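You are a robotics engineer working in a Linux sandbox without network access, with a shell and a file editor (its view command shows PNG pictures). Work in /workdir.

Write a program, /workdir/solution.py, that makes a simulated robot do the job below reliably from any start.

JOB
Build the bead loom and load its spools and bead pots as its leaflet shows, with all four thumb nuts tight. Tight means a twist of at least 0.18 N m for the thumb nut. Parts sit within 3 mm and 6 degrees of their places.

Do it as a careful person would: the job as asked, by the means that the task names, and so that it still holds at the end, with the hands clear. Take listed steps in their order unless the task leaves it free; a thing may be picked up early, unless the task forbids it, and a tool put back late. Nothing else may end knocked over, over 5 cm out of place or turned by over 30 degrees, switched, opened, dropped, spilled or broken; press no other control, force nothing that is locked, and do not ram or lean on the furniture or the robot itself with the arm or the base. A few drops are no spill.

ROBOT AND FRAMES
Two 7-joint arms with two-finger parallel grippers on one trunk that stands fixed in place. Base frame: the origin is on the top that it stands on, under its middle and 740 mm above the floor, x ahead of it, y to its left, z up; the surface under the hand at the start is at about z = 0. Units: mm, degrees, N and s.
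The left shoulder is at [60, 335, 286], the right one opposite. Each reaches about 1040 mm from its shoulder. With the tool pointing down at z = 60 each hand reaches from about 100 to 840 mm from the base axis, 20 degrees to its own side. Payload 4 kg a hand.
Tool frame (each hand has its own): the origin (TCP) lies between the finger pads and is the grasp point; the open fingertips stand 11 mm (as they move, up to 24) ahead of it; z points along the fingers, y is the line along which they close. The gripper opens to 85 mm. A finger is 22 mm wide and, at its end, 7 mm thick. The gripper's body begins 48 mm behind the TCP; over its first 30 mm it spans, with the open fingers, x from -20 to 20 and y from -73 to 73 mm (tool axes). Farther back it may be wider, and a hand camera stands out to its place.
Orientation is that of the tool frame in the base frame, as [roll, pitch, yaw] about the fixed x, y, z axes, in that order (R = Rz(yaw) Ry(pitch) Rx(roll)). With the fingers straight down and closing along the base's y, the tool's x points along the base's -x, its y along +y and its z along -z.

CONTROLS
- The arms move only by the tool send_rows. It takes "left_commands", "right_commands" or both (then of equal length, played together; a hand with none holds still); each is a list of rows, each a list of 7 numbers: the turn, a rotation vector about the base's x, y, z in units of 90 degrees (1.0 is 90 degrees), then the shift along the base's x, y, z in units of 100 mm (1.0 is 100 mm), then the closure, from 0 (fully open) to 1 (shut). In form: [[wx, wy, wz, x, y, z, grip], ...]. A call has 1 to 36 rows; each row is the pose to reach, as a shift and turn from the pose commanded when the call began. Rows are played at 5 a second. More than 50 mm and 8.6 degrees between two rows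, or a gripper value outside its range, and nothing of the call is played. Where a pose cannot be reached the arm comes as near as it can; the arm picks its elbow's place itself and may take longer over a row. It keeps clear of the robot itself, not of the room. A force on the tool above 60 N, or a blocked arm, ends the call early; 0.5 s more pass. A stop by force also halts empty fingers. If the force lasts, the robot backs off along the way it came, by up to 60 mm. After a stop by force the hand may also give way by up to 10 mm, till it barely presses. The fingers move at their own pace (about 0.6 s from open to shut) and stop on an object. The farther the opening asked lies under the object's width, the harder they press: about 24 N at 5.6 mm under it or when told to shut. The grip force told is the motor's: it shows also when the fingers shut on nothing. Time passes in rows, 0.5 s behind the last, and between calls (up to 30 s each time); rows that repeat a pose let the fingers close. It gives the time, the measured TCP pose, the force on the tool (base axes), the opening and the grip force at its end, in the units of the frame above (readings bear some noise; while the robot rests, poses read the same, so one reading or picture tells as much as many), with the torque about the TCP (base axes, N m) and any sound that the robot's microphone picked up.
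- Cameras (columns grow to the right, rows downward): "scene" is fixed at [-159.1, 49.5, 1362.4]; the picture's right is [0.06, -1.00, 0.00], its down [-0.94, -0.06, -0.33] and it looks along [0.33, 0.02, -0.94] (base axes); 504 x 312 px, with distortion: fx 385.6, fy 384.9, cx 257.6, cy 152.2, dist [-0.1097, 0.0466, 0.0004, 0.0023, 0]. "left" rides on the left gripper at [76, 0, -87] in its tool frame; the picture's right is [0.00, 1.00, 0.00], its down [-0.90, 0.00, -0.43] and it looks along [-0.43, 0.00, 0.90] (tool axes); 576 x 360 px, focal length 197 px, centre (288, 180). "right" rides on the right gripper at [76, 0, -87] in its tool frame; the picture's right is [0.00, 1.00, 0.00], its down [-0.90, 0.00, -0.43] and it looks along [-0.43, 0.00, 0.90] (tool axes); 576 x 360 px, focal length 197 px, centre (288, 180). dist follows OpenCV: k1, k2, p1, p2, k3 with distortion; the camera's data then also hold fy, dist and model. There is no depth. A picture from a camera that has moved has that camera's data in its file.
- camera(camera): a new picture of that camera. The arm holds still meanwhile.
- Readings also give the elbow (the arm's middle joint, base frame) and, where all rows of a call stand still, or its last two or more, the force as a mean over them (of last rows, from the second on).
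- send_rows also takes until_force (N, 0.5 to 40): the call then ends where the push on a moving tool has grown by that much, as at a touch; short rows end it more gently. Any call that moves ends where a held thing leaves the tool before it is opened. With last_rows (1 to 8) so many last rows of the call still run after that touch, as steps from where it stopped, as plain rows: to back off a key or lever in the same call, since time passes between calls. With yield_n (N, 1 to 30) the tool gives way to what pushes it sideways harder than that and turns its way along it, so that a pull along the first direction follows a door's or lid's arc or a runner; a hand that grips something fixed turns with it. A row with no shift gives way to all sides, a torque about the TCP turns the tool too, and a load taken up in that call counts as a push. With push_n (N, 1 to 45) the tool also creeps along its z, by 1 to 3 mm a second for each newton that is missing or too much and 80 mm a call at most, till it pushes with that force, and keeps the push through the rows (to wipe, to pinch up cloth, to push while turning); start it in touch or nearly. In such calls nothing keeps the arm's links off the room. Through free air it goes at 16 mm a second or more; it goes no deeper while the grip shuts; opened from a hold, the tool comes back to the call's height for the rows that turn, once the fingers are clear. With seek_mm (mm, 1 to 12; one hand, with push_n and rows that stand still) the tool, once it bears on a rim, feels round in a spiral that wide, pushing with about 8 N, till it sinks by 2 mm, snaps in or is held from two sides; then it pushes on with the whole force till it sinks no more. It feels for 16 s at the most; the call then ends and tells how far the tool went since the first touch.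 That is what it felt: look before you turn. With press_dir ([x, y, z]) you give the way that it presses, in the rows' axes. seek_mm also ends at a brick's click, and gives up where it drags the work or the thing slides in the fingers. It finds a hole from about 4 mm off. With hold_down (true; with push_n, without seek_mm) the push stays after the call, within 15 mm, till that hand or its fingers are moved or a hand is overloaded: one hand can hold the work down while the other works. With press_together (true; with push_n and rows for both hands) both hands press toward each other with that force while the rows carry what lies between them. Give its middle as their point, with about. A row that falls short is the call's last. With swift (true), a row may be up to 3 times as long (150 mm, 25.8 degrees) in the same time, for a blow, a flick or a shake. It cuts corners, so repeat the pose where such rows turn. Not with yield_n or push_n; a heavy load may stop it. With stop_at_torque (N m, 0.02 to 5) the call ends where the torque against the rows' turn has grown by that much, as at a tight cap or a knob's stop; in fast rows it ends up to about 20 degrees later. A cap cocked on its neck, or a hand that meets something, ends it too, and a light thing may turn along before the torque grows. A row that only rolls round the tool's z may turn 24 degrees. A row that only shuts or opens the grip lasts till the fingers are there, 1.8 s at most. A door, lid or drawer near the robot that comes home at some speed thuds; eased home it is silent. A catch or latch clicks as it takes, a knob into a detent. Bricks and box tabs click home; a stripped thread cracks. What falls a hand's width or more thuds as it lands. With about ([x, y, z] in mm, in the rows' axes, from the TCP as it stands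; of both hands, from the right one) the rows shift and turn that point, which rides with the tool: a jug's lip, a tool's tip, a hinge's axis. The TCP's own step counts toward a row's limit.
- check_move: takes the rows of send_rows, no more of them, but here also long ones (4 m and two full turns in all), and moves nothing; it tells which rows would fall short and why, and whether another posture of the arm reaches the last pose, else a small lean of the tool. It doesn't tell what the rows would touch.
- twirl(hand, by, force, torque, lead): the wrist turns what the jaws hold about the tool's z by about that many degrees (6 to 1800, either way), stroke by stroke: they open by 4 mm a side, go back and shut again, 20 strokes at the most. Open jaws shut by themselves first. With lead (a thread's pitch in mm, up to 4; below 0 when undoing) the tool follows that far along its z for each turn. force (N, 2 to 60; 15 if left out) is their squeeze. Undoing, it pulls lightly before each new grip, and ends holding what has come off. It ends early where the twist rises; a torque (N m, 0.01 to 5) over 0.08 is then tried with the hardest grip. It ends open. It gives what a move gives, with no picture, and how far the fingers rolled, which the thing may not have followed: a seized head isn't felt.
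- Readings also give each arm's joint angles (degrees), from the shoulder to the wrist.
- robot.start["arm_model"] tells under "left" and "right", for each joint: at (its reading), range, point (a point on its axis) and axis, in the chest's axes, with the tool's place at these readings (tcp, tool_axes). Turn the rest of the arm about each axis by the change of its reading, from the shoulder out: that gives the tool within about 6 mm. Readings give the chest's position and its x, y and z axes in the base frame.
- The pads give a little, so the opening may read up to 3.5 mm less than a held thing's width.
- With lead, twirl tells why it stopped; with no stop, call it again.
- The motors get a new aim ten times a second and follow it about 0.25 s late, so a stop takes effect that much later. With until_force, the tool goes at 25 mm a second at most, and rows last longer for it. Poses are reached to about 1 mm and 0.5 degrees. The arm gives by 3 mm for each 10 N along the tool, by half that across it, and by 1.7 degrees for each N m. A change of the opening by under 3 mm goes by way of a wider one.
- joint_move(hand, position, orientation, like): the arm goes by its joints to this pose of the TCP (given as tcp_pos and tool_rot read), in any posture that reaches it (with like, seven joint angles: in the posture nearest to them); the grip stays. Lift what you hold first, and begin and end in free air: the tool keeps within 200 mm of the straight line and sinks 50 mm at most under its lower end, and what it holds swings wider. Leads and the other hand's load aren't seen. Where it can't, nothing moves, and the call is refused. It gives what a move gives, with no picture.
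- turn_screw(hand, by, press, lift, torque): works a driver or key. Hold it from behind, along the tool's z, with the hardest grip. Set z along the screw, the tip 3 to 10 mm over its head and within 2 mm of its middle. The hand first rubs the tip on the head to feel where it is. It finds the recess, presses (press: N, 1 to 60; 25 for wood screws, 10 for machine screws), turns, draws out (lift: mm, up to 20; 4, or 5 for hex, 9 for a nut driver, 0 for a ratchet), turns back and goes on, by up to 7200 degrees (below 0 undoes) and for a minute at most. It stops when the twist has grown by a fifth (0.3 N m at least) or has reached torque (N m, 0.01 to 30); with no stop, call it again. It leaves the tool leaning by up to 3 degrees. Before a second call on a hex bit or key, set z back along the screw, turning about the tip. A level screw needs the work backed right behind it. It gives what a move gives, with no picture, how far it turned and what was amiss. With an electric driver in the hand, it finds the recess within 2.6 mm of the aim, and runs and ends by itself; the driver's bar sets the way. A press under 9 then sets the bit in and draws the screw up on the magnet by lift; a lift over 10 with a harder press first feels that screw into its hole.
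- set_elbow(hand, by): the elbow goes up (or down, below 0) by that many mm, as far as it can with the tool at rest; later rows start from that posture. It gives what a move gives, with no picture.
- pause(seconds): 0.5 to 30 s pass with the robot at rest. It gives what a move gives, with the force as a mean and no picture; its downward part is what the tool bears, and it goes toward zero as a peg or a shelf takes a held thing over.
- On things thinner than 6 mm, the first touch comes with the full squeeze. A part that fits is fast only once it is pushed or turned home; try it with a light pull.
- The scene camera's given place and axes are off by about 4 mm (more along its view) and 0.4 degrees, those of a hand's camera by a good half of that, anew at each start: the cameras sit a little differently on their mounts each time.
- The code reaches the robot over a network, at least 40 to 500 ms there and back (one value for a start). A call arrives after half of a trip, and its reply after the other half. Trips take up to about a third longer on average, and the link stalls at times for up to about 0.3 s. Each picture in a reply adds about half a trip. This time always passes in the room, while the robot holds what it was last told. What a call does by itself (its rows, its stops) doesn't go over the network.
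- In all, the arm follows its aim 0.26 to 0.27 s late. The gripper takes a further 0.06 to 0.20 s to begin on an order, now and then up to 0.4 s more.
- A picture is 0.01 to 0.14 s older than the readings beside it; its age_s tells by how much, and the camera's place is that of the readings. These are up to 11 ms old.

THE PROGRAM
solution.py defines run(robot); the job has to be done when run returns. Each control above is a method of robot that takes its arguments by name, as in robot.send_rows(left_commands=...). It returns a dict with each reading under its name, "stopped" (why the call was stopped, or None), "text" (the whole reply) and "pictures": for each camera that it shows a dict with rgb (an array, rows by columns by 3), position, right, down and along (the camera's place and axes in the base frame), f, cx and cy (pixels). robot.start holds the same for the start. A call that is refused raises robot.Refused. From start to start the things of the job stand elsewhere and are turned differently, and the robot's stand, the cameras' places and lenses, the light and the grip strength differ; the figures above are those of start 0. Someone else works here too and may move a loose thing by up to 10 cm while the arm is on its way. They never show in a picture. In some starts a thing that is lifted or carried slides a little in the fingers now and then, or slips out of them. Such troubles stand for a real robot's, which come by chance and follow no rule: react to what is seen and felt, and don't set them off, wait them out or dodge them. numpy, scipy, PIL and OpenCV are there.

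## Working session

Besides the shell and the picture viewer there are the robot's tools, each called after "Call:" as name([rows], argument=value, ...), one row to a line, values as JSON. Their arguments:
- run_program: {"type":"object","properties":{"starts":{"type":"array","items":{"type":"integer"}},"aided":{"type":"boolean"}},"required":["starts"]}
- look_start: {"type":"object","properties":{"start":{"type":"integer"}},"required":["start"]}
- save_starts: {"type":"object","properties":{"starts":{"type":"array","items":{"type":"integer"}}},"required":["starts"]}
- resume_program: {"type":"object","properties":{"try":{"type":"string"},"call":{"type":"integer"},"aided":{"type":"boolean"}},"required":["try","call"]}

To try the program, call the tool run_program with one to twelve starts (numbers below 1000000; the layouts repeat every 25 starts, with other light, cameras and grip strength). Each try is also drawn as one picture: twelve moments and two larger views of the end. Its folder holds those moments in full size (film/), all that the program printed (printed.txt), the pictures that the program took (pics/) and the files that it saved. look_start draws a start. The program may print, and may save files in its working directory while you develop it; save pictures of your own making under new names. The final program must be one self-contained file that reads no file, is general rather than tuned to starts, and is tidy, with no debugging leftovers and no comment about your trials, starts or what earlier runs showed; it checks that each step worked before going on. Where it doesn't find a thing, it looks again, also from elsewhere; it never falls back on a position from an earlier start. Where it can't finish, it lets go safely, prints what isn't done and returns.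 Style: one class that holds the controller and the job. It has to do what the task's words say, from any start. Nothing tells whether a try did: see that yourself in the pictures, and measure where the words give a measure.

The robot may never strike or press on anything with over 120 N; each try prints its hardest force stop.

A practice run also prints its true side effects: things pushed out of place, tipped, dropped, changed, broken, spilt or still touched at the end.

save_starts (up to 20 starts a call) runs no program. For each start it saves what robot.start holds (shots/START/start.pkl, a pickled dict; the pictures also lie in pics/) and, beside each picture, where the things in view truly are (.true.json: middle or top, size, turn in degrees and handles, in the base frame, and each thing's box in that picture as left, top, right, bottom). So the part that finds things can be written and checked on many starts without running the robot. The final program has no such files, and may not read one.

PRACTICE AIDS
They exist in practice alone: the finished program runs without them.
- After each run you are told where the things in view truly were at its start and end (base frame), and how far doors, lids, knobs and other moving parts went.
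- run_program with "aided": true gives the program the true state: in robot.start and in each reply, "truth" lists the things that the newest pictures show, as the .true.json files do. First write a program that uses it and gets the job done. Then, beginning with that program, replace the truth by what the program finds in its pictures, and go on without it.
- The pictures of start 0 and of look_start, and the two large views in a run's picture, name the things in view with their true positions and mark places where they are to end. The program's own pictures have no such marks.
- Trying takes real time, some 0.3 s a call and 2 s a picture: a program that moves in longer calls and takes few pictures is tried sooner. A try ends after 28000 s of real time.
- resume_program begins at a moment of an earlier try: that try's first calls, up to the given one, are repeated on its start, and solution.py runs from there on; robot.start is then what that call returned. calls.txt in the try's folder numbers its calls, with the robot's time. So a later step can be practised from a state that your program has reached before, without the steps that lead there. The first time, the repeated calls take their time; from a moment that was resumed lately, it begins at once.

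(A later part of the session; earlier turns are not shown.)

```bash
cd /workdir; cat src/f_find.py src/n_search.py
```

```text
# ---------------------------------------------------------------- finding things

CELL, LAYER = 2.5, 4.0
SURE, LIKELY = 0.52, 0.4        # scores at which a thing counts as found: anywhere, and on a close look
GLIMPSED = 0.3                  # and at which one picture confirms a known thing
GLARE = np.log(255)
TONES = np.array([[1 / 3, 1, 0], [1 / 3, -1, 1], [1 / 3, 0, -1]], np.float32)


def mat_tint(views, corner, otherwise):
    """The green mat's colour in these views, which all other colours are told from."""
    cells = grid(corner[0] - span(8, MAT[0] - 8, 10), corner[1] - span(8, MAT[1] - 8, 10), [0])
    tones = [np.zeros((0, 3))]
    for view in views:
        pixels, _, clear = sighted(view, cells)
        tones.append(light_at(view, pixels)[clear] @ TONES)
    tones = np.vstack(tones)
    tones = tones[(np.abs(tones[:, 1] + 0.04) < 0.11) & (tones[:, 0] > 3.8)]
    return np.median(tones, 0) if len(tones) > 100 else otherwise


def likeness(view, light, stuff):
    """How much these pixel values look like the stuff, from 0 to 1."""
    mean, spread = np.array(COLOURS[stuff], np.float32)
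    apart = light @ (TONES / spread) - ((view.arm.tint + mean) / spread).astype(np.float32)
    return 1 / (1 + (np.einsum('...k,...k', apart, apart) / 5) ** 2)


def table_maps(views, cells):
    """What the views agree on in level layers over the table round the cells. Layers are made as they are needed."""
    low, high = cells.min(0) - 30, cells.max(0) + 30
    return SimpleNamespace(views=views, xs=np.arange(low[0], high[0], CELL), ys=np.arange(low[1], high[1], CELL), layers={},
                           smooth=[np.log(cv2.GaussianBlur(view.rgb, (0, 0), 0.7) + 10) for view in views])


def map_layer(maps, level):
    """The maps at one height: of the edges' directions, and of each stuff."""
    if level not in maps.layers:
        cells = grid(maps.xs, maps.ys, [level * LAYER]).astype(np.float32)
        sums, total = np.zeros((2 + len(COLOURS), len(cells)), np.float32), np.zeros(len(cells), np.float32)
        for view, light in zip(maps.views, maps.smooth):
            distance = norm(cells - view.camera[:3, 3].astype(np.float32))
            shown = np.flatnonzero(distance < 520)
            shown = shown[sighted(view, cells[shown])[2]]
            if len(shown):
                around = cells[shown] + 1.5 * np.array([X, -X, Y, -Y])[:, None]
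                values = sample(light, project(view.camera, around)[0])
                dx, dy = values[0] - values[1], values[2] - values[3]
                xx, yy, xy = (np.einsum('nk,nk->n', a, b) for a, b in ((dx, dx), (dy, dy), (dx, dy)))
                weight = (250 / np.maximum(distance[shown], 200)) ** 3
                edges = [(xx - yy) / (xx + yy + 0.03), 2 * xy / (xx + yy + 0.03)]
                mean = values.mean(0)
                sums[:, shown] += weight * np.array(edges + [likeness(view, mean, stuff) for stuff in COLOURS])
                total[shown] += weight
        means = (sums / (total + 0.1)).reshape(-1, len(maps.xs), len(maps.ys))
        maps.layers[level] = dict(zip(['along y', 'aslant', *COLOURS], means))
    return maps.layers[level]


def weighted_sum(maps, name, points, weights):
    """The sum of a map's values at the points, for every shift of the points from cell to cell."""
    total = np.zeros((len(maps.xs), len(maps.ys)), np.float32)
    rows, columns = total.shape
    for (i, j, level), weight in zip(np.round(points / (CELL, CELL, LAYER)).astype(int), weights):
        if abs(i) < rows and abs(j) < columns:
            source = map_layer(maps, max(level, 0))[name][max(i, 0):rows + min(i, 0), max(j, 0):columns + min(j, 0)]
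            total[max(-i, 0):rows + min(-i, 0), max(-j, 0):columns + min(-j, 0)] += np.float32(weight) * source
    return total


def likely_poses(maps, kind, rest, count):
    """The places and headings at which a thing lying in this way matches the maps best."""
    item, above = thing(kind, rest), np.array([0.1, 0.1, 400])
    points, along = outline(item, above)
    level = np.flatnonzero(np.abs(along[:, 2]) < 0.7)
    level = level[np.linspace(0, len(level) - 1, min(len(level), 60)).astype(int)]
    points, heading = points[level], np.arctan2(along[level, 1], along[level, 0])
    patches = {stuff: spots[::len(spots) // 8 + 1] for stuff, spots in top_patches(item).items()}
    if SHAPES[kind].round and abs(rest[2, 2]) > 0.99:
        yaws = [0]
    else:
        yaws = span(0, 360, np.degrees(4 / SHAPES[kind].radius))[:-1]
        if any(np.allclose(rest @ flip, spin(180) @ rest, atol=0.1) for flip in SHAPES[kind].flips):
            yaws = yaws[yaws < 180]
    best, best_yaw = np.zeros((2, len(maps.xs), len(maps.ys)), np.float32)
    for yaw in yaws:
        turned, double = carry(spin(yaw), points), 2 * (heading + np.radians(yaw))
        edges = (weighted_sum(maps, 'along y', turned, -np.cos(double) / len(points))
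                 + weighted_sum(maps, 'aslant', turned, -np.sin(double) / len(points)))
        colour = sum(weighted_sum(maps, stuff, carry(spin(yaw), spots), np.full(len(spots), 1 / len(spots)))
                     for stuff, spots in patches.items()) / len(patches)
        score = colour * (edges + 0.1)
        best_yaw[score > best] = yaw
        best = np.maximum(best, score)
    i, j = np.nonzero((best == ndimage.maximum_filter(best, 7)) & (best > 0.04))
    order = np.argsort(-best[i, j])[:count]
    return [(best[a, b], pose((maps.xs[a], maps.ys[b], 0), (0, 0, best_yaw[a, b])) @ rest) for a, b in zip(i[order], j[order])]


def odd_spots(maps):
    """Places where something lies that is neither a mat nor wood."""
    layer = map_layer(maps, 1)
    seen = sum(layer[stuff] for stuff in COLOURS)
    plain = layer['mat'] + layer['grey mat'] + layer['wood']
    i, j = np.nonzero(ndimage.binary_opening(plain < 0.2 * seen, np.ones((2, 2))))
    return np.c_[maps.xs[i], maps.ys[j]]


def top_patches(item):
    """For each stuff, points just under the thing's surface where it shows from above."""
    model = SHAPES[item.kind]
    cloud = cloud_of(item)
    step = max(model.radius / 30, 1)
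    spots = grid(*(span(cloud[:, k].min(), cloud[:, k].max(), step) for k in (0, 1)), [0])
    eye = np.array([0.1, 0.1, 1e4])
    depth = depth_of(item, eye, spots - eye, 1.5)
    spots[:, 2] = eye[2] * (1 - depth.min(0))
    stuffs = np.array([s.stuff for s in model.solids])[depth.argmin(0)]
    shown = np.isfinite(spots[:, 2])
    return {stuff: spots[shown & (stuffs == stuff)] for stuff in set(stuffs[shown])
            if np.sum(shown & (stuffs == stuff)) > 0.03 * shown.sum()}


def colour_match(item, views, others):
    """How well the thing's colours agree with the pictures, from 0 to 1."""
    model = SHAPES[item.kind]
    cloud = cloud_of(item)
    stuffs = np.array([s.stuff for s in model.solids])
    found = {}
    for view in views:
        eye, pixels = view.camera[:3, 3], project(view.camera, cloud)[0].clip(0, SIZE)
        step = max(np.sqrt(np.ptp(pixels, axis=0).prod() / 900), 1)
        rays = pixel_rays(view.camera, grid(*(span(pixels[:, k].min(), pixels[:, k].max(), step) for k in (0, 1))))
        depth = depth_of(item, eye, rays, 0.8)
        hit = np.isfinite(depth.min(0))
        points, solid = eye + rays[hit] * depth.min(0)[hit, None], depth.argmin(0)[hit]
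        pixels, _, clear = sighted(view, points)
        clear &= ~hidden_by(others, eye, points, -1.0)
        for stuff in set(stuffs[solid[clear]]):
            light = light_at(view, pixels[clear & (stuffs[solid] == stuff)])
            glare = 0.6 * (light[:, 0] > GLARE) * (stuff == 'brass')
            found.setdefault(stuff, []).extend(np.maximum(likeness(view, light, stuff), glare))
    share = np.sqrt([len(values) for values in found.values()])
    return float(np.prod([np.mean(values) + 0.02 for values in found.values()] ** (share / share.sum()))) if found else 0.0


def judged(item, views, others, spread=LYING, **options):
    """The thing fitted to its best views, with a score from 0 to 1 for being there."""
    views = best_views(item, views, 6)
    others = [o for o in others if o is not item]
    item = fit(item, views, others, spread, **options)
    item.colour = colour_match(item, views, others) if item.seen else 0.0
    item.score = item.support * np.sqrt(item.colour)
    return item


def overlap(a, b):
    """Whether two things take up the same room."""
    if norm(middle_of(a) - middle_of(b)) > SHAPES[a.kind].radius + SHAPES[b.kind].radius:
        return False
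    return any(inside(SHAPES[q.kind].solids, carry(inverse(q.pose) @ p.pose, SHAPES[p.kind].core)).mean() > 0.2
               for p, q in ((a, b), (b, a)))


def tilt_from(rest, where):
    """The angle between the sides that are up in two poses of a thing."""
    return np.degrees(np.arccos(np.clip(rest[2, :3] @ where[2, :3], -1, 1)))


def resting(item):
    """The thing laid flat on the table, the rack or the base if it nearly lies so, else None."""
    model = SHAPES[item.kind]
    for rest, variant in product(model.rests, variants(item.kind, item.pose)):
        if tilt_from(rest, variant) < 11:
            turn = variant[:3, :3] @ rest[:3, :3].T
            where = spin(np.degrees(np.arctan2(turn[1, 0] - turn[0, 1], turn[0, 0] + turn[1, 1]))) @ rest
            shift = middle_of(item) - carry(where, [model.middle])[0]
            for floor in (0, 14, 18):
                if abs(shift[2] - floor) < 3.5:
                    return thing(item.kind, pose((shift[0], shift[1], floor)) @ where)
    return None


def settled(item, views, others):
    """The thing fitted in the way that it lies: flat on something, or else leaning."""
    model, others = SHAPES[item.kind], [other for other in others if other is not item]
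    starts, flats = [item], [resting(item) or item]
    if model.round and len(model.flips) == 1:
        widest = max(model.solids, key=lambda s: s.half[0] ** 2 * min(s.half[2], 10))
        starts.append(thing(item.kind, item.pose @ pose(2 * widest.centre, (0, 180, 0))))
        flats.append(resting(thing(item.kind, item.pose @ pose(2 * model.middle, (0, 180, 0)))))
    found = [judged(start, views, others, LOOSE) for start in starts]
    for leaning in found:
        flats.append(resting(leaning))
        leaning.score -= (0.12 if flats[-1] else 0.04) + max(-1.5 - cloud_of(leaning)[:, 2].min(), 0) / 20
    found += [judged(flat, views, others) for flat in flats if flat]
    return max(found, key=lambda t: t.score + model.upended * (t.pose[2, 2] < -0.95))


def all_rests(kind):
    """The ways in which a thing may lie or lean, on the table or on something low."""
    return [raised(rest, lift) for rest in SHAPES[kind].rests + SHAPES[kind].leans for lift in (0, 8, 16)]


def odd_rests(kind):
    """The ways in which a thing may have come to lie on others: high up, or aslant."""
    model, found = SHAPES[kind], []
    for rest in model.rests + model.leans + [pitch(180)] * (not model.round):
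        across = (Y, X)[np.argmax(np.ptp(carry(rest, model.cloud), axis=0)[:2])]
        for slant, height in grid((0, 22, -22, 44, -44), range(14, 95, 13)):
            turn = pose(turn=slant * across) @ rest
            found.append(pose(height * Z - carry(turn, [model.middle])[0]) @ turn)
    return [where for where in found if carry(where, model.cloud)[:, 2].min() > -5]


def groped(item, views, others):
    """The thing fitted from a rough guess, by trying turns and shifts along its own axes for as long as they help."""
    best = judged(item, views, others, LOOSE)
    nudges = [m for axis in (X, -X, Y, -Y, Z, -Z) for m in (pose(5 * axis), pose(turn=16 * axis))]
    middle = pose(SHAPES[item.kind].middle)
    for _ in range(3):
        tried = max((judged(thing(item.kind, best.pose @ middle @ nudge @ inverse(middle)), views, others, LOOSE)
                     for nudge in nudges), key=lambda t: t.score)
        if tried.score < best.score + 0.02:
            break
        best = tried
    return best


def proposals(maps, kind, rests, known):
    """Things of this kind that the maps suggest, the likeliest first."""
    poses = sorted((p for rest in rests for p in likely_poses(maps, kind, rest, 40)), key=lambda p: -p[0])
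    items = (thing(kind, where) for _, where in poses)
    return (t for t in items if not any(overlap(t, other) for other in known))


def find_things(maps, wanted, known, guesses, least):
    """Looks in the maps for the wanted number of each kind; first as they usually lie, then in any way and where
    they are guessed to be. Returns those that score over least, and the doubtful ones, the likeliest first."""
    found = []

    def choose(candidates, least):
        for item in sorted(candidates, key=lambda t: -t.score):
            lacking = wanted[item.kind] - sum(t.kind == item.kind for t in found)
            if item.score > least and lacking > 0 and not any(overlap(item, t) for t in known + found):
                found.append(item)

    def propose(kind, rests, count):
        return islice(proposals(maps, kind, rests, known + found), count)

    for kind in sorted(+wanted, key=lambda k: -SHAPES[k].radius):
        candidates = [judged(t, maps.views, known + found) for t in propose(kind, SHAPES[kind].rests[:1], wanted[kind] + 6)]
        choose([settled(t, maps.views, known + found) for t in candidates if t.score > LIKELY], SURE)
    candidates = []
    for kind, count in (wanted - Counter(t.kind for t in found)).items():
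        candidates += [settled(t, maps.views, known + found)
                       for t in [*propose(kind, all_rests(kind), 30 * count), *(t for t in guesses if t.kind == kind)]]
    choose(candidates, least)
    doubtful = [t for t in candidates if t.score > 0.25 and not any(overlap(t, other) for other in known + found)]
    return found, sorted(doubtful, key=lambda t: -t.score)



    # ------------------------------------------------------------ finding the kit

    def lacking(self):
        return KIT + Counter(rack=1) - Counter(t.kind for t in self.things)

    def loose(self):
        return [t for t in self.things if t.kind in KIT and t.place is None and all(t is not a.held for a in self.arms.values())]

    def empty(self, places):
        return [place for place in places if all(t.place is not place for t in self.things)]

    def forget(self, item):
        self.things = [t for t in self.things if t is not item]

    def cells_round(self, points, radius):
        cells = self.table_cells(min(radius / 3, 30), widen=60)
        return cells[KDTree(np.atleast_2d(points)[:, :2]).query(cells[:, :2])[0] < radius]

    def calibrate(self, items):
        """Finds from the first look round how the cameras sit on the hands."""
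        fit_mounts(items, self.views, self.things)
        for arm in self.arms.values():
            own = [view for view in self.views if view.arm is arm]
            arm.calibrated = sum(len(best_views(item, own, 3)) for item in items if own) > 2
        for view in self.views:
            self.aim_view(view)

    def find_kit(self):
        """Looks over the table for the base, the leaflets and the parts. Returns whether the base is there."""
        arms, cells = list(self.arms.values()), self.table_cells(30)
        for height in (195, 240):
            self.views += self.look_over(cells, 3, arms, most=22, height=height)
            for arm in arms:
                arm.tint = mat_tint([view for view in self.views if view.arm is arm], self.corner, arm.tint)
            maps = table_maps(self.views, np.array([self.corner - MAT - 30, self.corner - 10]))
            places = likely_poses(maps, 'base', SHAPES['base'].rests[0], 1)
            if places:
                self.base = thing('base', places[0][1])
                self.things = [self.base]
                self.calibrate(self.things)
                if judged(self.base, self.views, []).score > LIKELY:
                    break
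        else:
            self.base, self.things = None, []
            return False
        corner = find_mat(self.views)
        self.corner = self.corner if corner is None else corner
        self.find_leaflets()
        for arm in arms:
            own = [view for view in self.views if view.arm is arm]
            self.views += self.look_over(self.cells_round(middle_of(self.base), 150), 3, [arm], own, most=3)
        self.calibrate([self.base])
        maps = table_maps(self.views, cells)
        self.find_lacking(maps)
        self.calibrate([t for t in self.things if resting(t)])
        spots = odd_spots(maps)
        spots = spots[spots[:, 1] < self.corner[1] + NEIGHBOUR]
        known = KDTree(np.vstack([cloud_of(t)[:, :2] for t in self.things]))
        self.clutter = balls(np.c_[spots, np.full(len(spots), 6)][known.query(spots)[0] > 10], 3)
        return True

    def find_leaflets(self):
        self.leaflets, slack = [], np.array([12, 15, 1e-3, 1e-3, 1e-3, 1e-3])
        for leaflet in LEAFLETS:
            fits = [fit(t, best_views(t, self.views, 6), self.things, slack, (9, 6, 4, 2, 1.5))
                    for t in self.leaflet_places(leaflet, (-16, 0), span(-60, 60, 20))]
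            best = max(fits, key=lambda t: t.support)
            self.leaflets += [thing('leaflet', pose((0, y, 0)) @ best.pose) for y in (-10, 10)]

    def find_lacking(self, maps, guesses=(), doubted=()):
        """Finds lacking things in the maps. Doubtful ones count only after a look from near by."""
        found, doubtful = find_things(maps, self.lacking(), self.things, [*guesses, *doubted], SURE)
        self.things += found
        visited = {kind: [] for kind in self.lacking()}
        for item in [*doubted, *doubtful]:
            middle, places = middle_of(item), visited.get(item.kind)
            if self.lacking()[item.kind] and len(places) < 4 and all(norm(middle - place) > 30 for place in places):
                places.append(middle)
                views = self.look_over(middle[None], 4, self.ready_arms(), most=4, height=155, apart=110)
                self.things += find_things(table_maps(views, cloud_of(item)), self.lacking(), self.things, [item], LIKELY)[0]

    def search(self, cells):
        """Looks over the cells anew: checks the things known to lie there, and finds lacking ones. Returns the views."""
        views = self.look_over(cells, 3, self.ready_arms(), most=len(cells) // 30 + 6, height=175) if len(cells) else []
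        if not views:
            return views
        region, doubted = KDTree(cells[:, :2]), []

        def within(items):
            return [item for item in items if region.query(middle_of(item)[:2])[0] < 25]

        self.sight_base(views, search=False)
        for item in within(self.loose() + [t for t in self.things if t.kind == 'rack']):
            seen = judged(item, views, self.things, LEVEL)
            if seen.score < LIKELY or item.kind == 'nut' or not any(self.sits_in(seen, place) for place in PLACES):
                seen = settled(item, views, self.things)
            if seen.score > LIKELY:
                item.pose = seen.pose
            else:
                self.forget(item)
                doubted.append(item)
        seated = [thing(place.kind, self.base.pose @ raised(place.seat, height))
                  for place in self.empty(PLACES) for height in span(0, place.depth + THREAD, 6)]
        self.find_lacking(table_maps(views, cells), within(seated), doubted)
        return views

    def find_again(self, kind, points):
        """Looks for a part that has gone: round the points, then all over the table, and last in odd poses
        round the points and on the loom. Returns whether it was found."""
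        count, views = self.lacking()[kind], []
        for cells in (self.cells_round(points, 130), self.table_cells(30, widen=60)):
            if self.lacking()[kind] == count > 0:
                views += self.search(cells)
        for region in (cloud_of(self.base), np.vstack([points - 90, points + 90])):
            if self.lacking()[kind] == count and views:
                maps = table_maps(views, region)
                fits = [groped(t, views, self.things) for t in islice(proposals(maps, kind, odd_rests(kind), self.things), 12)]
                self.find_lacking(maps, doubted=[t for t in sorted(fits, key=lambda t: -t.score)[:2] if t.score > LIKELY])
        return self.lacking()[kind] < count

    def move_base(self, where):
        for item in self.things:
            if item.place:
                item.pose = where @ inverse(self.base.pose) @ item.pose
        self.base.pose = where

    def fit_base(self, where, views):
        """The base, with what is on it, fitted to the views from this pose."""
        others = [thing(t.kind, where @ inverse(self.base.pose) @ t.pose) if t.place else t for t in self.things if t is not self.base]
        return judged(thing('base', where), views, others, reaches=(6, 4, 2, 1.5, 1.5))

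    def refit_base(self, where, views):
        """The base fitted from this pose, or from one near by if it fits clearly better there."""
        seen = self.fit_base(where, views)
        if seen.score < 0.65 and seen.seen > 150:
            few = best_views(seen, views, 1)
            fits = [self.fit_base(pose(shift) @ where, few) for shift in grid(range(-20, 21, 10), range(-20, 21, 10), [0])]
            shifted = self.fit_base(max(fits, key=lambda t: t.score * np.sqrt(t.seen)).pose, views)
            if shifted.score > seen.score + 0.06 and shifted.seen > 150:
                return shifted
        return seen

    def sight_base(self, views, search=True):
        """Corrects the base's place from the views, or finds it anew if it isn't there. Returns whether it was."""
        seen = self.refit_base(self.base.pose, views)
        if seen.score > LIKELY and (search or seen.seen > 150):
            self.move_base(seen.pose)
            return True
        if search:
            cells = self.cells_round(middle_of(self.base), 250)
            views = self.look_over(cells, 2, self.ready_arms())
            places = [where for _, where in likely_poses(table_maps(views, cells), 'base', SHAPES['base'].rests[0], 3)]
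            places = [where @ spin(180 * (where[:3, 0] @ self.base.pose[:3, 0] < 0)) for where in places]
            best = max((self.refit_base(where, views) for where in [self.base.pose] + places), key=lambda t: t.score)
            if best.score > GLIMPSED:
                self.move_base(best.pose)
        return False

    def ready_arms(self):
        return [arm for arm in self.arms.values() if arm.calibrated]
```

```bash
cd /workdir; cat src/p_plan.py; cat /tmp/q.py; cat dev/t18.py
```

```text
    # ------------------------------------------------------------ planning

    def site(self, item, poses, own=False):
        """The surroundings of a part that is to lie in one of these like poses; with own, it lies there now."""
        middle = middle_of(thing(item.kind, poses[0]))
        others = [t for t in self.things if t is not item] + self.leaflets
        discs = np.vstack([self.stand + np.outer(np.where(np.abs(self.stand[:, 1]) > 100, -3, 3), (0, 0, 0, 1)), self.clutter])
        return SimpleNamespace(kind=item.kind, poses=poses, obstacles=self.obstacles(item), known={},
                               ground=relief(middle, others, discs, self.corner + WALLS),
                               own=relief(middle, [item]) if own else None)

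    def ways_down(self, site, grip, arms, stances=SQUARELY, sweep=0):
        """For each arm that can, the handiest way to come straight down on the part, or with it.
        With sweep, the hand must have room to roll on clockwise by that angle."""
        square = site.poses[np.isfinite(awkwardness(site.poses @ grip.tool))]
        found = []
        for extra in {stance[0] for stance in stances}:
            skews = np.array([stance[1:] for stance in stances if stance[0] == extra], float)
            shifts = np.array([pose(grip.held + aside * Y, (lean, 0, turn)) @ pose(-grip.held) for aside, lean, turn in skews])
            tools = (square[:, None] @ grip.tool @ shifts).reshape(-1, 4, 4)
            gap = min(grip.width + extra, 85)
            cost = awkwardness(tools) + np.resize(np.abs(skews) @ (1 / 4, 1 / 10, 1 / 10), len(tools))
            checks = [(site.ground, hand_points(grip.width, gap), roll) for roll in (span(-30, sweep + 30, 30) if sweep else [0])]
            kept = np.where(np.isfinite(cost), len(MARGINS), 0)
            for ground, points, roll in checks + [(site.own, hand_points(gap, gap), 0)] * (site.own is not None):
                kept[kept > 0] = np.minimum(kept[kept > 0], margins_kept(ground, tools[kept > 0] @ spin(roll), points))
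            cost += MARGIN_COSTS[kept] + max(17 - extra, 0) / 10
            found += [(cost[i], tools[i], gap) for i in np.flatnonzero(kept)]
        best = {}
        for cost, tool, gap in sorted(found, key=lambda option: option[0]):
            best.setdefault(tuple(np.round(tool[:3, :2].ravel() * 6)), (cost, tool, gap))
        if not best:
            return {}
        cost, tools, gap = (np.repeat(column, 3, 0) for column in zip(*islice(best.values(), 30)))
        floor = lowest(tools, hand_points(grip.width, grip.width)[::3])
        tops = raised(tools, TRAVEL - np.minimum(floor, lowest(site.poses[0], SHAPES[site.kind].cloud)))
        clear = self.hand_room(tops, hand_boxes(grip.width, gap.max()), self.stand[:0]) > -10
        crowding = {arm.hand: np.array([self.crowding(arm, tool, hand_points(grip.width, wide)) for tool, wide in zip(tools, gap)])
                    for arm in self.arms.values()}
        swivel, ways = np.resize([0, -30, 30], len(tools)), {}
        for arm in arms:
            high, reached = solve_joints(arm, tops, swivel)
            good = np.flatnonzero(reached & clear)
            if not len(good):
                continue
            high = high[good]
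            low, reached = follow(arm, high, np.linspace(tops[good], tools[good], 6)[1:])
            postures = [high, low]
            if sweep:
                reached &= np.abs(low[:, 6] + sweep * arm.clockwise) < arm.range[6, 1] - 8
                postures.append(follow(arm, low, [tools[good] @ spin(angle) for angle in span(15, STROKE + 30, 15)])[0])
            room = reached * np.min([self.arm_room(arm, joints, site.obstacles, self.parked_joints(self.other(arm)))
                                     for joints in postures], 0)
            total = (cost[good] + np.abs(swivel[good]) / 25 + np.maximum(15 - room, 0) ** 2 / 40 + 0.4 * arm.parked
                     + np.abs(high - self.joints(arm)).max(1) / 300 + self.misgivings(arm, tools[good])
                     + np.maximum(45 - high[:, 3], 0) / 10 + sweep / 100 * (low[:, 3] < 60)
                     + 4 * crowding[arm.hand][good] + 0.7 * crowding[self.other(arm).hand][good])
            k = np.argmin(np.where(room > 0, total, np.inf))
            if room[k] > 0:
                i = good[k]
                ways[arm.hand] = SimpleNamespace(arm=arm, cost=total[k], tool=tools[i], top=tops[i], joints=high[k],
                                                 gap=gap[i], floor=floor[i])
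        return ways

    def crowding(self, arm, tool, points):
        """By how much the hand's points come nearer to an arm's column than the robot is sure to allow."""
        axis = (arm.chest + arm.point[0])[:2]
        return max(COLUMN + 12 - norm(carry(tool, points)[:, :2] - axis).min(), 0) if norm(tool[:2, 3] - axis) < 250 else 0

    def misgivings(self, arm, tools):
        """A cost for tool poses like those with which something went wrong before."""
        return 6 * sum((norm(tools[:, :3, 3] - tool[:3, 3]) < 25) & (norm(turn_between(tool, tools)) < 40)
                       for failed, tool in self.failures if failed is arm) ** 2

    def seat_target(self, place):
        poses = variants(place.kind, self.base.pose @ raised(place.seat, THREAD * (place.kind == 'nut')))
        return SimpleNamespace(kind=place.kind, place=place, poses=poses[np.abs(poses[:, 2, 1]) < 0.01], cost=0)

    def table_targets(self, item):
        """Free places on the table to set a part down, in each way that it can lie, to take it anew."""
        model, targets = SHAPES[item.kind], []
        cells = self.table_cells(20)
        cells = cells[(np.abs(cells[:, :2] - self.corner + (220, 330)) < (180, 270)).all(1)]
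        if item.moves:
            cells = cells[norm(cells - middle_of(item)) > 80]
        obstacles = self.obstacles(item)
        taken = KDTree(obstacles[obstacles[:, 2] < 100, :2])
        leeway = np.minimum(norm(cells[:, None, :2] - self.stand[:, :2]).min(1), self.wall_room(cells) + 20)
        room = np.minimum(taken.query(cells[:, :2])[0], leeway - 110)
        appeal = (np.minimum(room - model.radius, 65) + np.minimum(leeway, 260) / 4 - norm(cells[:, :2] - self.corner + (200, 400)) / 20
                  + 100 * (room > model.radius + 8))
        spots = []
        for i in np.argsort(-appeal):
            if room[i] > 22 and len(spots) < 3 and all(norm(cells[i, :2] - spot[:2]) > 100 for spot in spots):
                spots.append(cells[i] * (1, 1, 0))
        for spot, (where, cost) in product(spots, layings(item.kind)):
            alike = model.flips + [flip @ spin(180) for flip in model.flips if model.round and abs(where[2, 2]) < 0.99]
            poses = np.array([pose(spot, (0, 0, yaw)) @ where @ flip for yaw in range(0, 360, 15) for flip in alike])
            poses = poses[taken.query(carry(poses, model.cloud[::7])[..., :2], distance_upper_bound=9)[0].min(1) > 8]
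            if len(poses):
                targets.append(SimpleNamespace(kind=item.kind, place=None, poses=poses, cost=STAGING * (1 + item.moves) + cost))
        return targets

    def cheapest(self, pairs, best=None):
        """The cheapest plan to take an item to a target, of these pairs; or the given one if none is better."""
        options, sites = [], {}
        for item, target in pairs:
            grips, lying = grips_of(item.kind), variants(item.kind, item.pose)
            tools = np.array([grip.tool for grip in grips])
            least = target.cost + sum(awkwardness(poses[:, None] @ tools).min(0) for poses in (lying, target.poses))
            options += [(grip.cost + bound, item, lying, target, grip) for grip, bound in zip(grips, least)
                        if bound < np.inf and (grip.exact or not target.place)]

        def ways(owner, item, poses, grip, stances):
            if id(owner) not in sites:
                sites[id(owner)] = self.site(item, poses, own=owner is item)
            site, key = sites[id(owner)], (id(grip), id(stances))
            if key not in site.known:
                site.known[key] = self.ways_down(site, grip, self.ready_arms(), stances)
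            return site.known[key]

        for bound, item, lying, target, grip in sorted(options, key=lambda option: option[0]):
            if best and bound > 0.85 * best.cost - 0.7:
                break
            for hand, take in ways(item, item, lying, grip, SQUARELY if target.place else ASKEW).items():
                if best is None or grip.cost + target.cost + take.cost < best.cost:
                    put = ways(target, item, target.poses, grip, SQUARELY).get(hand)
                    cost = grip.cost + target.cost + take.cost + put.cost if put else np.inf
                    if cost < (best.cost if best else np.inf):
                        best = SimpleNamespace(cost=cost, item=item, grip=grip, take=take, put=put, target=target)
        return best

    def in_the_way(self, target):
        """The loose parts that lie where the target's part has to come down."""
        cloud = carry(target.poses[0], SHAPES[target.kind].cloud)
        footprint, found = KDTree(cloud[:, :2]), []
        for item in self.loose():
            points = cloud_of(item)
            if footprint.query(points[points[:, 2] > cloud[:, 2].min(), :2])[0].min(initial=np.inf) < 3:
                found.append(item)
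        return found

    def plan(self, places):
        """How to go on filling the places: straight away, by way of the table, or by first moving a part aside."""
        targets = [self.seat_target(place) for place in places]
        blockers = [self.in_the_way(target) for target in targets]
        items = [item for item in self.loose() if any(item.kind == target.kind for target in targets)]
        best = self.cheapest([(item, target) for item in items for target, parts in zip(targets, blockers)
                              if item.kind == target.kind and all(part is item for part in parts)])
        if best is None or best.cost > 11:
            best = self.cheapest([(item, target) for item in items for target in self.table_targets(item)], best)
        if best is None and items:
            wanted = np.array([middle_of(item) for item in items] + [target.poses[0][:3, 3] for target in targets])
            near = [t for t in self.loose() if t.moves == 0 and norm(wanted - middle_of(t)).min() < 60 + SHAPES[t.kind].radius]
            best = self.cheapest([(item, target) for item in near for target in self.table_targets(item)])
        return best

    def hemmed_in(self, item):
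        """Whether a part will be hard to take when its turn comes, with the loom built that far."""
        last = max(k for k, place in enumerate(PLACES) if place.kind == item.kind)
        gone = {place.kind for place in PLACES[:last]} - {item.kind}
        present = self.things
        self.things = ([t for t in present if t.place or t.kind not in gone]
                       + [thing(place.kind, self.base.pose @ place.seat) for place in self.empty(PLACES[:last + 1])])
        site = self.site(item, variants(item.kind, item.pose), own=True)
        self.things = present
        return not any(self.ways_down(site, grip, self.ready_arms()) for grip in grips_of(item.kind) if grip.cost < 4)

    def plan_ahead(self):
        """A plan to move a part to an open place before the loom beside it hems it in; None if there is no need or no way."""
        near = KDTree(cloud_of(self.base)[:, :2])
        items = [t for t in self.loose() if not t.moves and near.query(middle_of(t)[:2])[0] < 80 and self.hemmed_in(t)]
        plan = self.cheapest([(item, target) for item in items for target in self.table_targets(item)])
        return plan if plan and plan.grip.cost < 6 else None

    def way_out(self, item):
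        """The shortest level shift that takes a part on the table out from under whatever overhangs it."""
        cloud = cloud_of(item)
        ground = relief(middle_of(item), [t for t in self.things if t is not item], self.stand[np.abs(self.stand[:, 1]) < 100] + (0, 0, 0, 3))
        shifts = np.array(sorted(grid(range(-80, 81, 4), range(-80, 81, 4), [0]), key=norm))
        if cloud[:, 2].min() > 3 or side_rooms(ground, item, shifts[:1], cloud[:, 2].max() + 3)[0] > -2.5:
            return shifts[0]
        return shifts[np.argmax(side_rooms(ground, item, shifts) > 2)]

    def plan_push(self, item):
        """A way down behind a part on the table, with the shift that pushes it to more open ground; None if there is none."""
        site, ways, lengths = self.site(item, [item.pose], own=True), [], np.arange(0, 131, 10)
        shut = SimpleNamespace(tool=np.eye(4), held=np.zeros(3), width=0)
        for heading in range(0, 360, 15):
            frame = pose(middle_of(item) * (1, 1, 0), (0, 0, heading))
            ahead, local = frame[:3, 0], carry(inverse(frame), cloud_of(item))
            rooms = side_rooms(site.ground, item, np.outer(lengths, ahead))
            gains = np.minimum(rooms, 45) + np.minimum(side_rooms(site.ground, item, np.outer(lengths, ahead), 45), 80) / 2
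            gains -= gains[0] + lengths / 20
            gains *= np.minimum.accumulate(rooms) > min(rooms[0], 2) - 2
            if gains.max() < 3 or rooms[0] < -9 or local[:, 2].min() > 3:
                continue
            behind = local[np.abs(local[:, 1]) < 18, 0].min() - 19
            site.poses = np.vstack([frame @ pose((behind, aside, 0)) @ pushers() for aside in (0, -5, 5, -10, 10)])
            for k, length in enumerate(lengths[:gains.argmax() + 1] + 10):
                site.poses = site.poses[margins_kept(site.ground, pose(length * ahead) @ site.poses, hand_points(0, 0)) > 0]
                if not len(site.poses):
                    break
                if gains[k] > max(3, *gains[:k + 1] - 0.1):
                    for way in self.ways_down(site, shut, self.ready_arms(), [(0, 0, 0, 0)]).values():
                        way.shift, way.cost = length * ahead, way.cost - gains[k] / 2
                        ways.append(way)
        return min(ways, key=lambda way: way.cost, default=None)
exec(open('/workdir/dev/w6.py').read())
low=set()
for f in sorted(glob.glob('/workdir/runs/02[789]_*/states.pkl')):
    for s in pickles(f):
        for t in s['things']:
            if t.get('seen',999)<150: low.add((f.split('/')[-2][1:],t['kind'],int(t['seen']),round(float(t['score']),2)))
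print(sorted(low,key=lambda x:x[2]))
for name,clock in (('029_start217',1916),('028_start92',1000),('027_start67',1775),('024_start17',965)):
  b=run_log(name); at_state(b,clock)
  nut=min([t for t in b.loose() if t.kind=='nut'],key=lambda t:norm(middle_of(t)[:2]-(134,337)))
  print(middle_of(nut),nut.pose[:3,2],b.arms['left'].chest+b.arms['left'].point[0])
  site=b.site(nut,variants('nut',nut.pose),own=True); o=[]
  for g in sorted(grips_of('nut'),key=lambda g:g.cost):
    w=b.ways_down(site,g,b.ready_arms(),ASKEW)
    for h,x in w.items():
        P=carry(x.tool,hand_points(g.width,x.gap)); d=norm(P[:,:2]-(60,335))
        o.append((g.cost+x.cost,f"{h} g{g.cost}+{x.cost:.1f} t{tl(x.tool):.0f} gap{x.gap:.0f} d{d.min():.1f} {x.joints.round(0)} held {carry(inverse(x.tool),[middle_of(nut)])[0].round(0)}"))
  for c,s in sorted(o)[:5]: print('  ',s)
exec(open('/workdir/dev/w6.py').read())
names={int(n.split('start')[1])%25:n for n in sorted(x.split('/')[-1] for x in glob.glob('/workdir/runs/02[247]_start*'))}
for s in map(int,sys.argv[1:]):
    if s not in names: print(s,'no run'); continue
    b=run_log(names[s]); at_state(b,0); t0=time.process_time(); out=[]; b.turned=Counter()
    for t in b.things: t.moves=0
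    plain=b.plan
    for step in STEPS:
        def plan(places):
            t=time.process_time(); p=len(places)==len(step) and b.plan_ahead()
            if p or time.process_time()-t>4: out.append(f"AHEAD{p and middle_of(p.item).round(0)} {time.process_time()-t:.0f}s")
            return p or plain(places)
        b.plan=plan
        ok,o=play(b,step,12)
        out+=[x for x in o if 'NONE' in x or 'seat' not in x or int(x.split(' c')[-1].split('=')[0])>11]
        if not ok: out.append('FAIL '+step[0].kind+str([middle_of(t).round(0) for t in b.loose() if t.kind==step[0].kind]))
    print(s,f'{time.process_time()-t0:.0f}s',' | '.join(out),flush=True)
```

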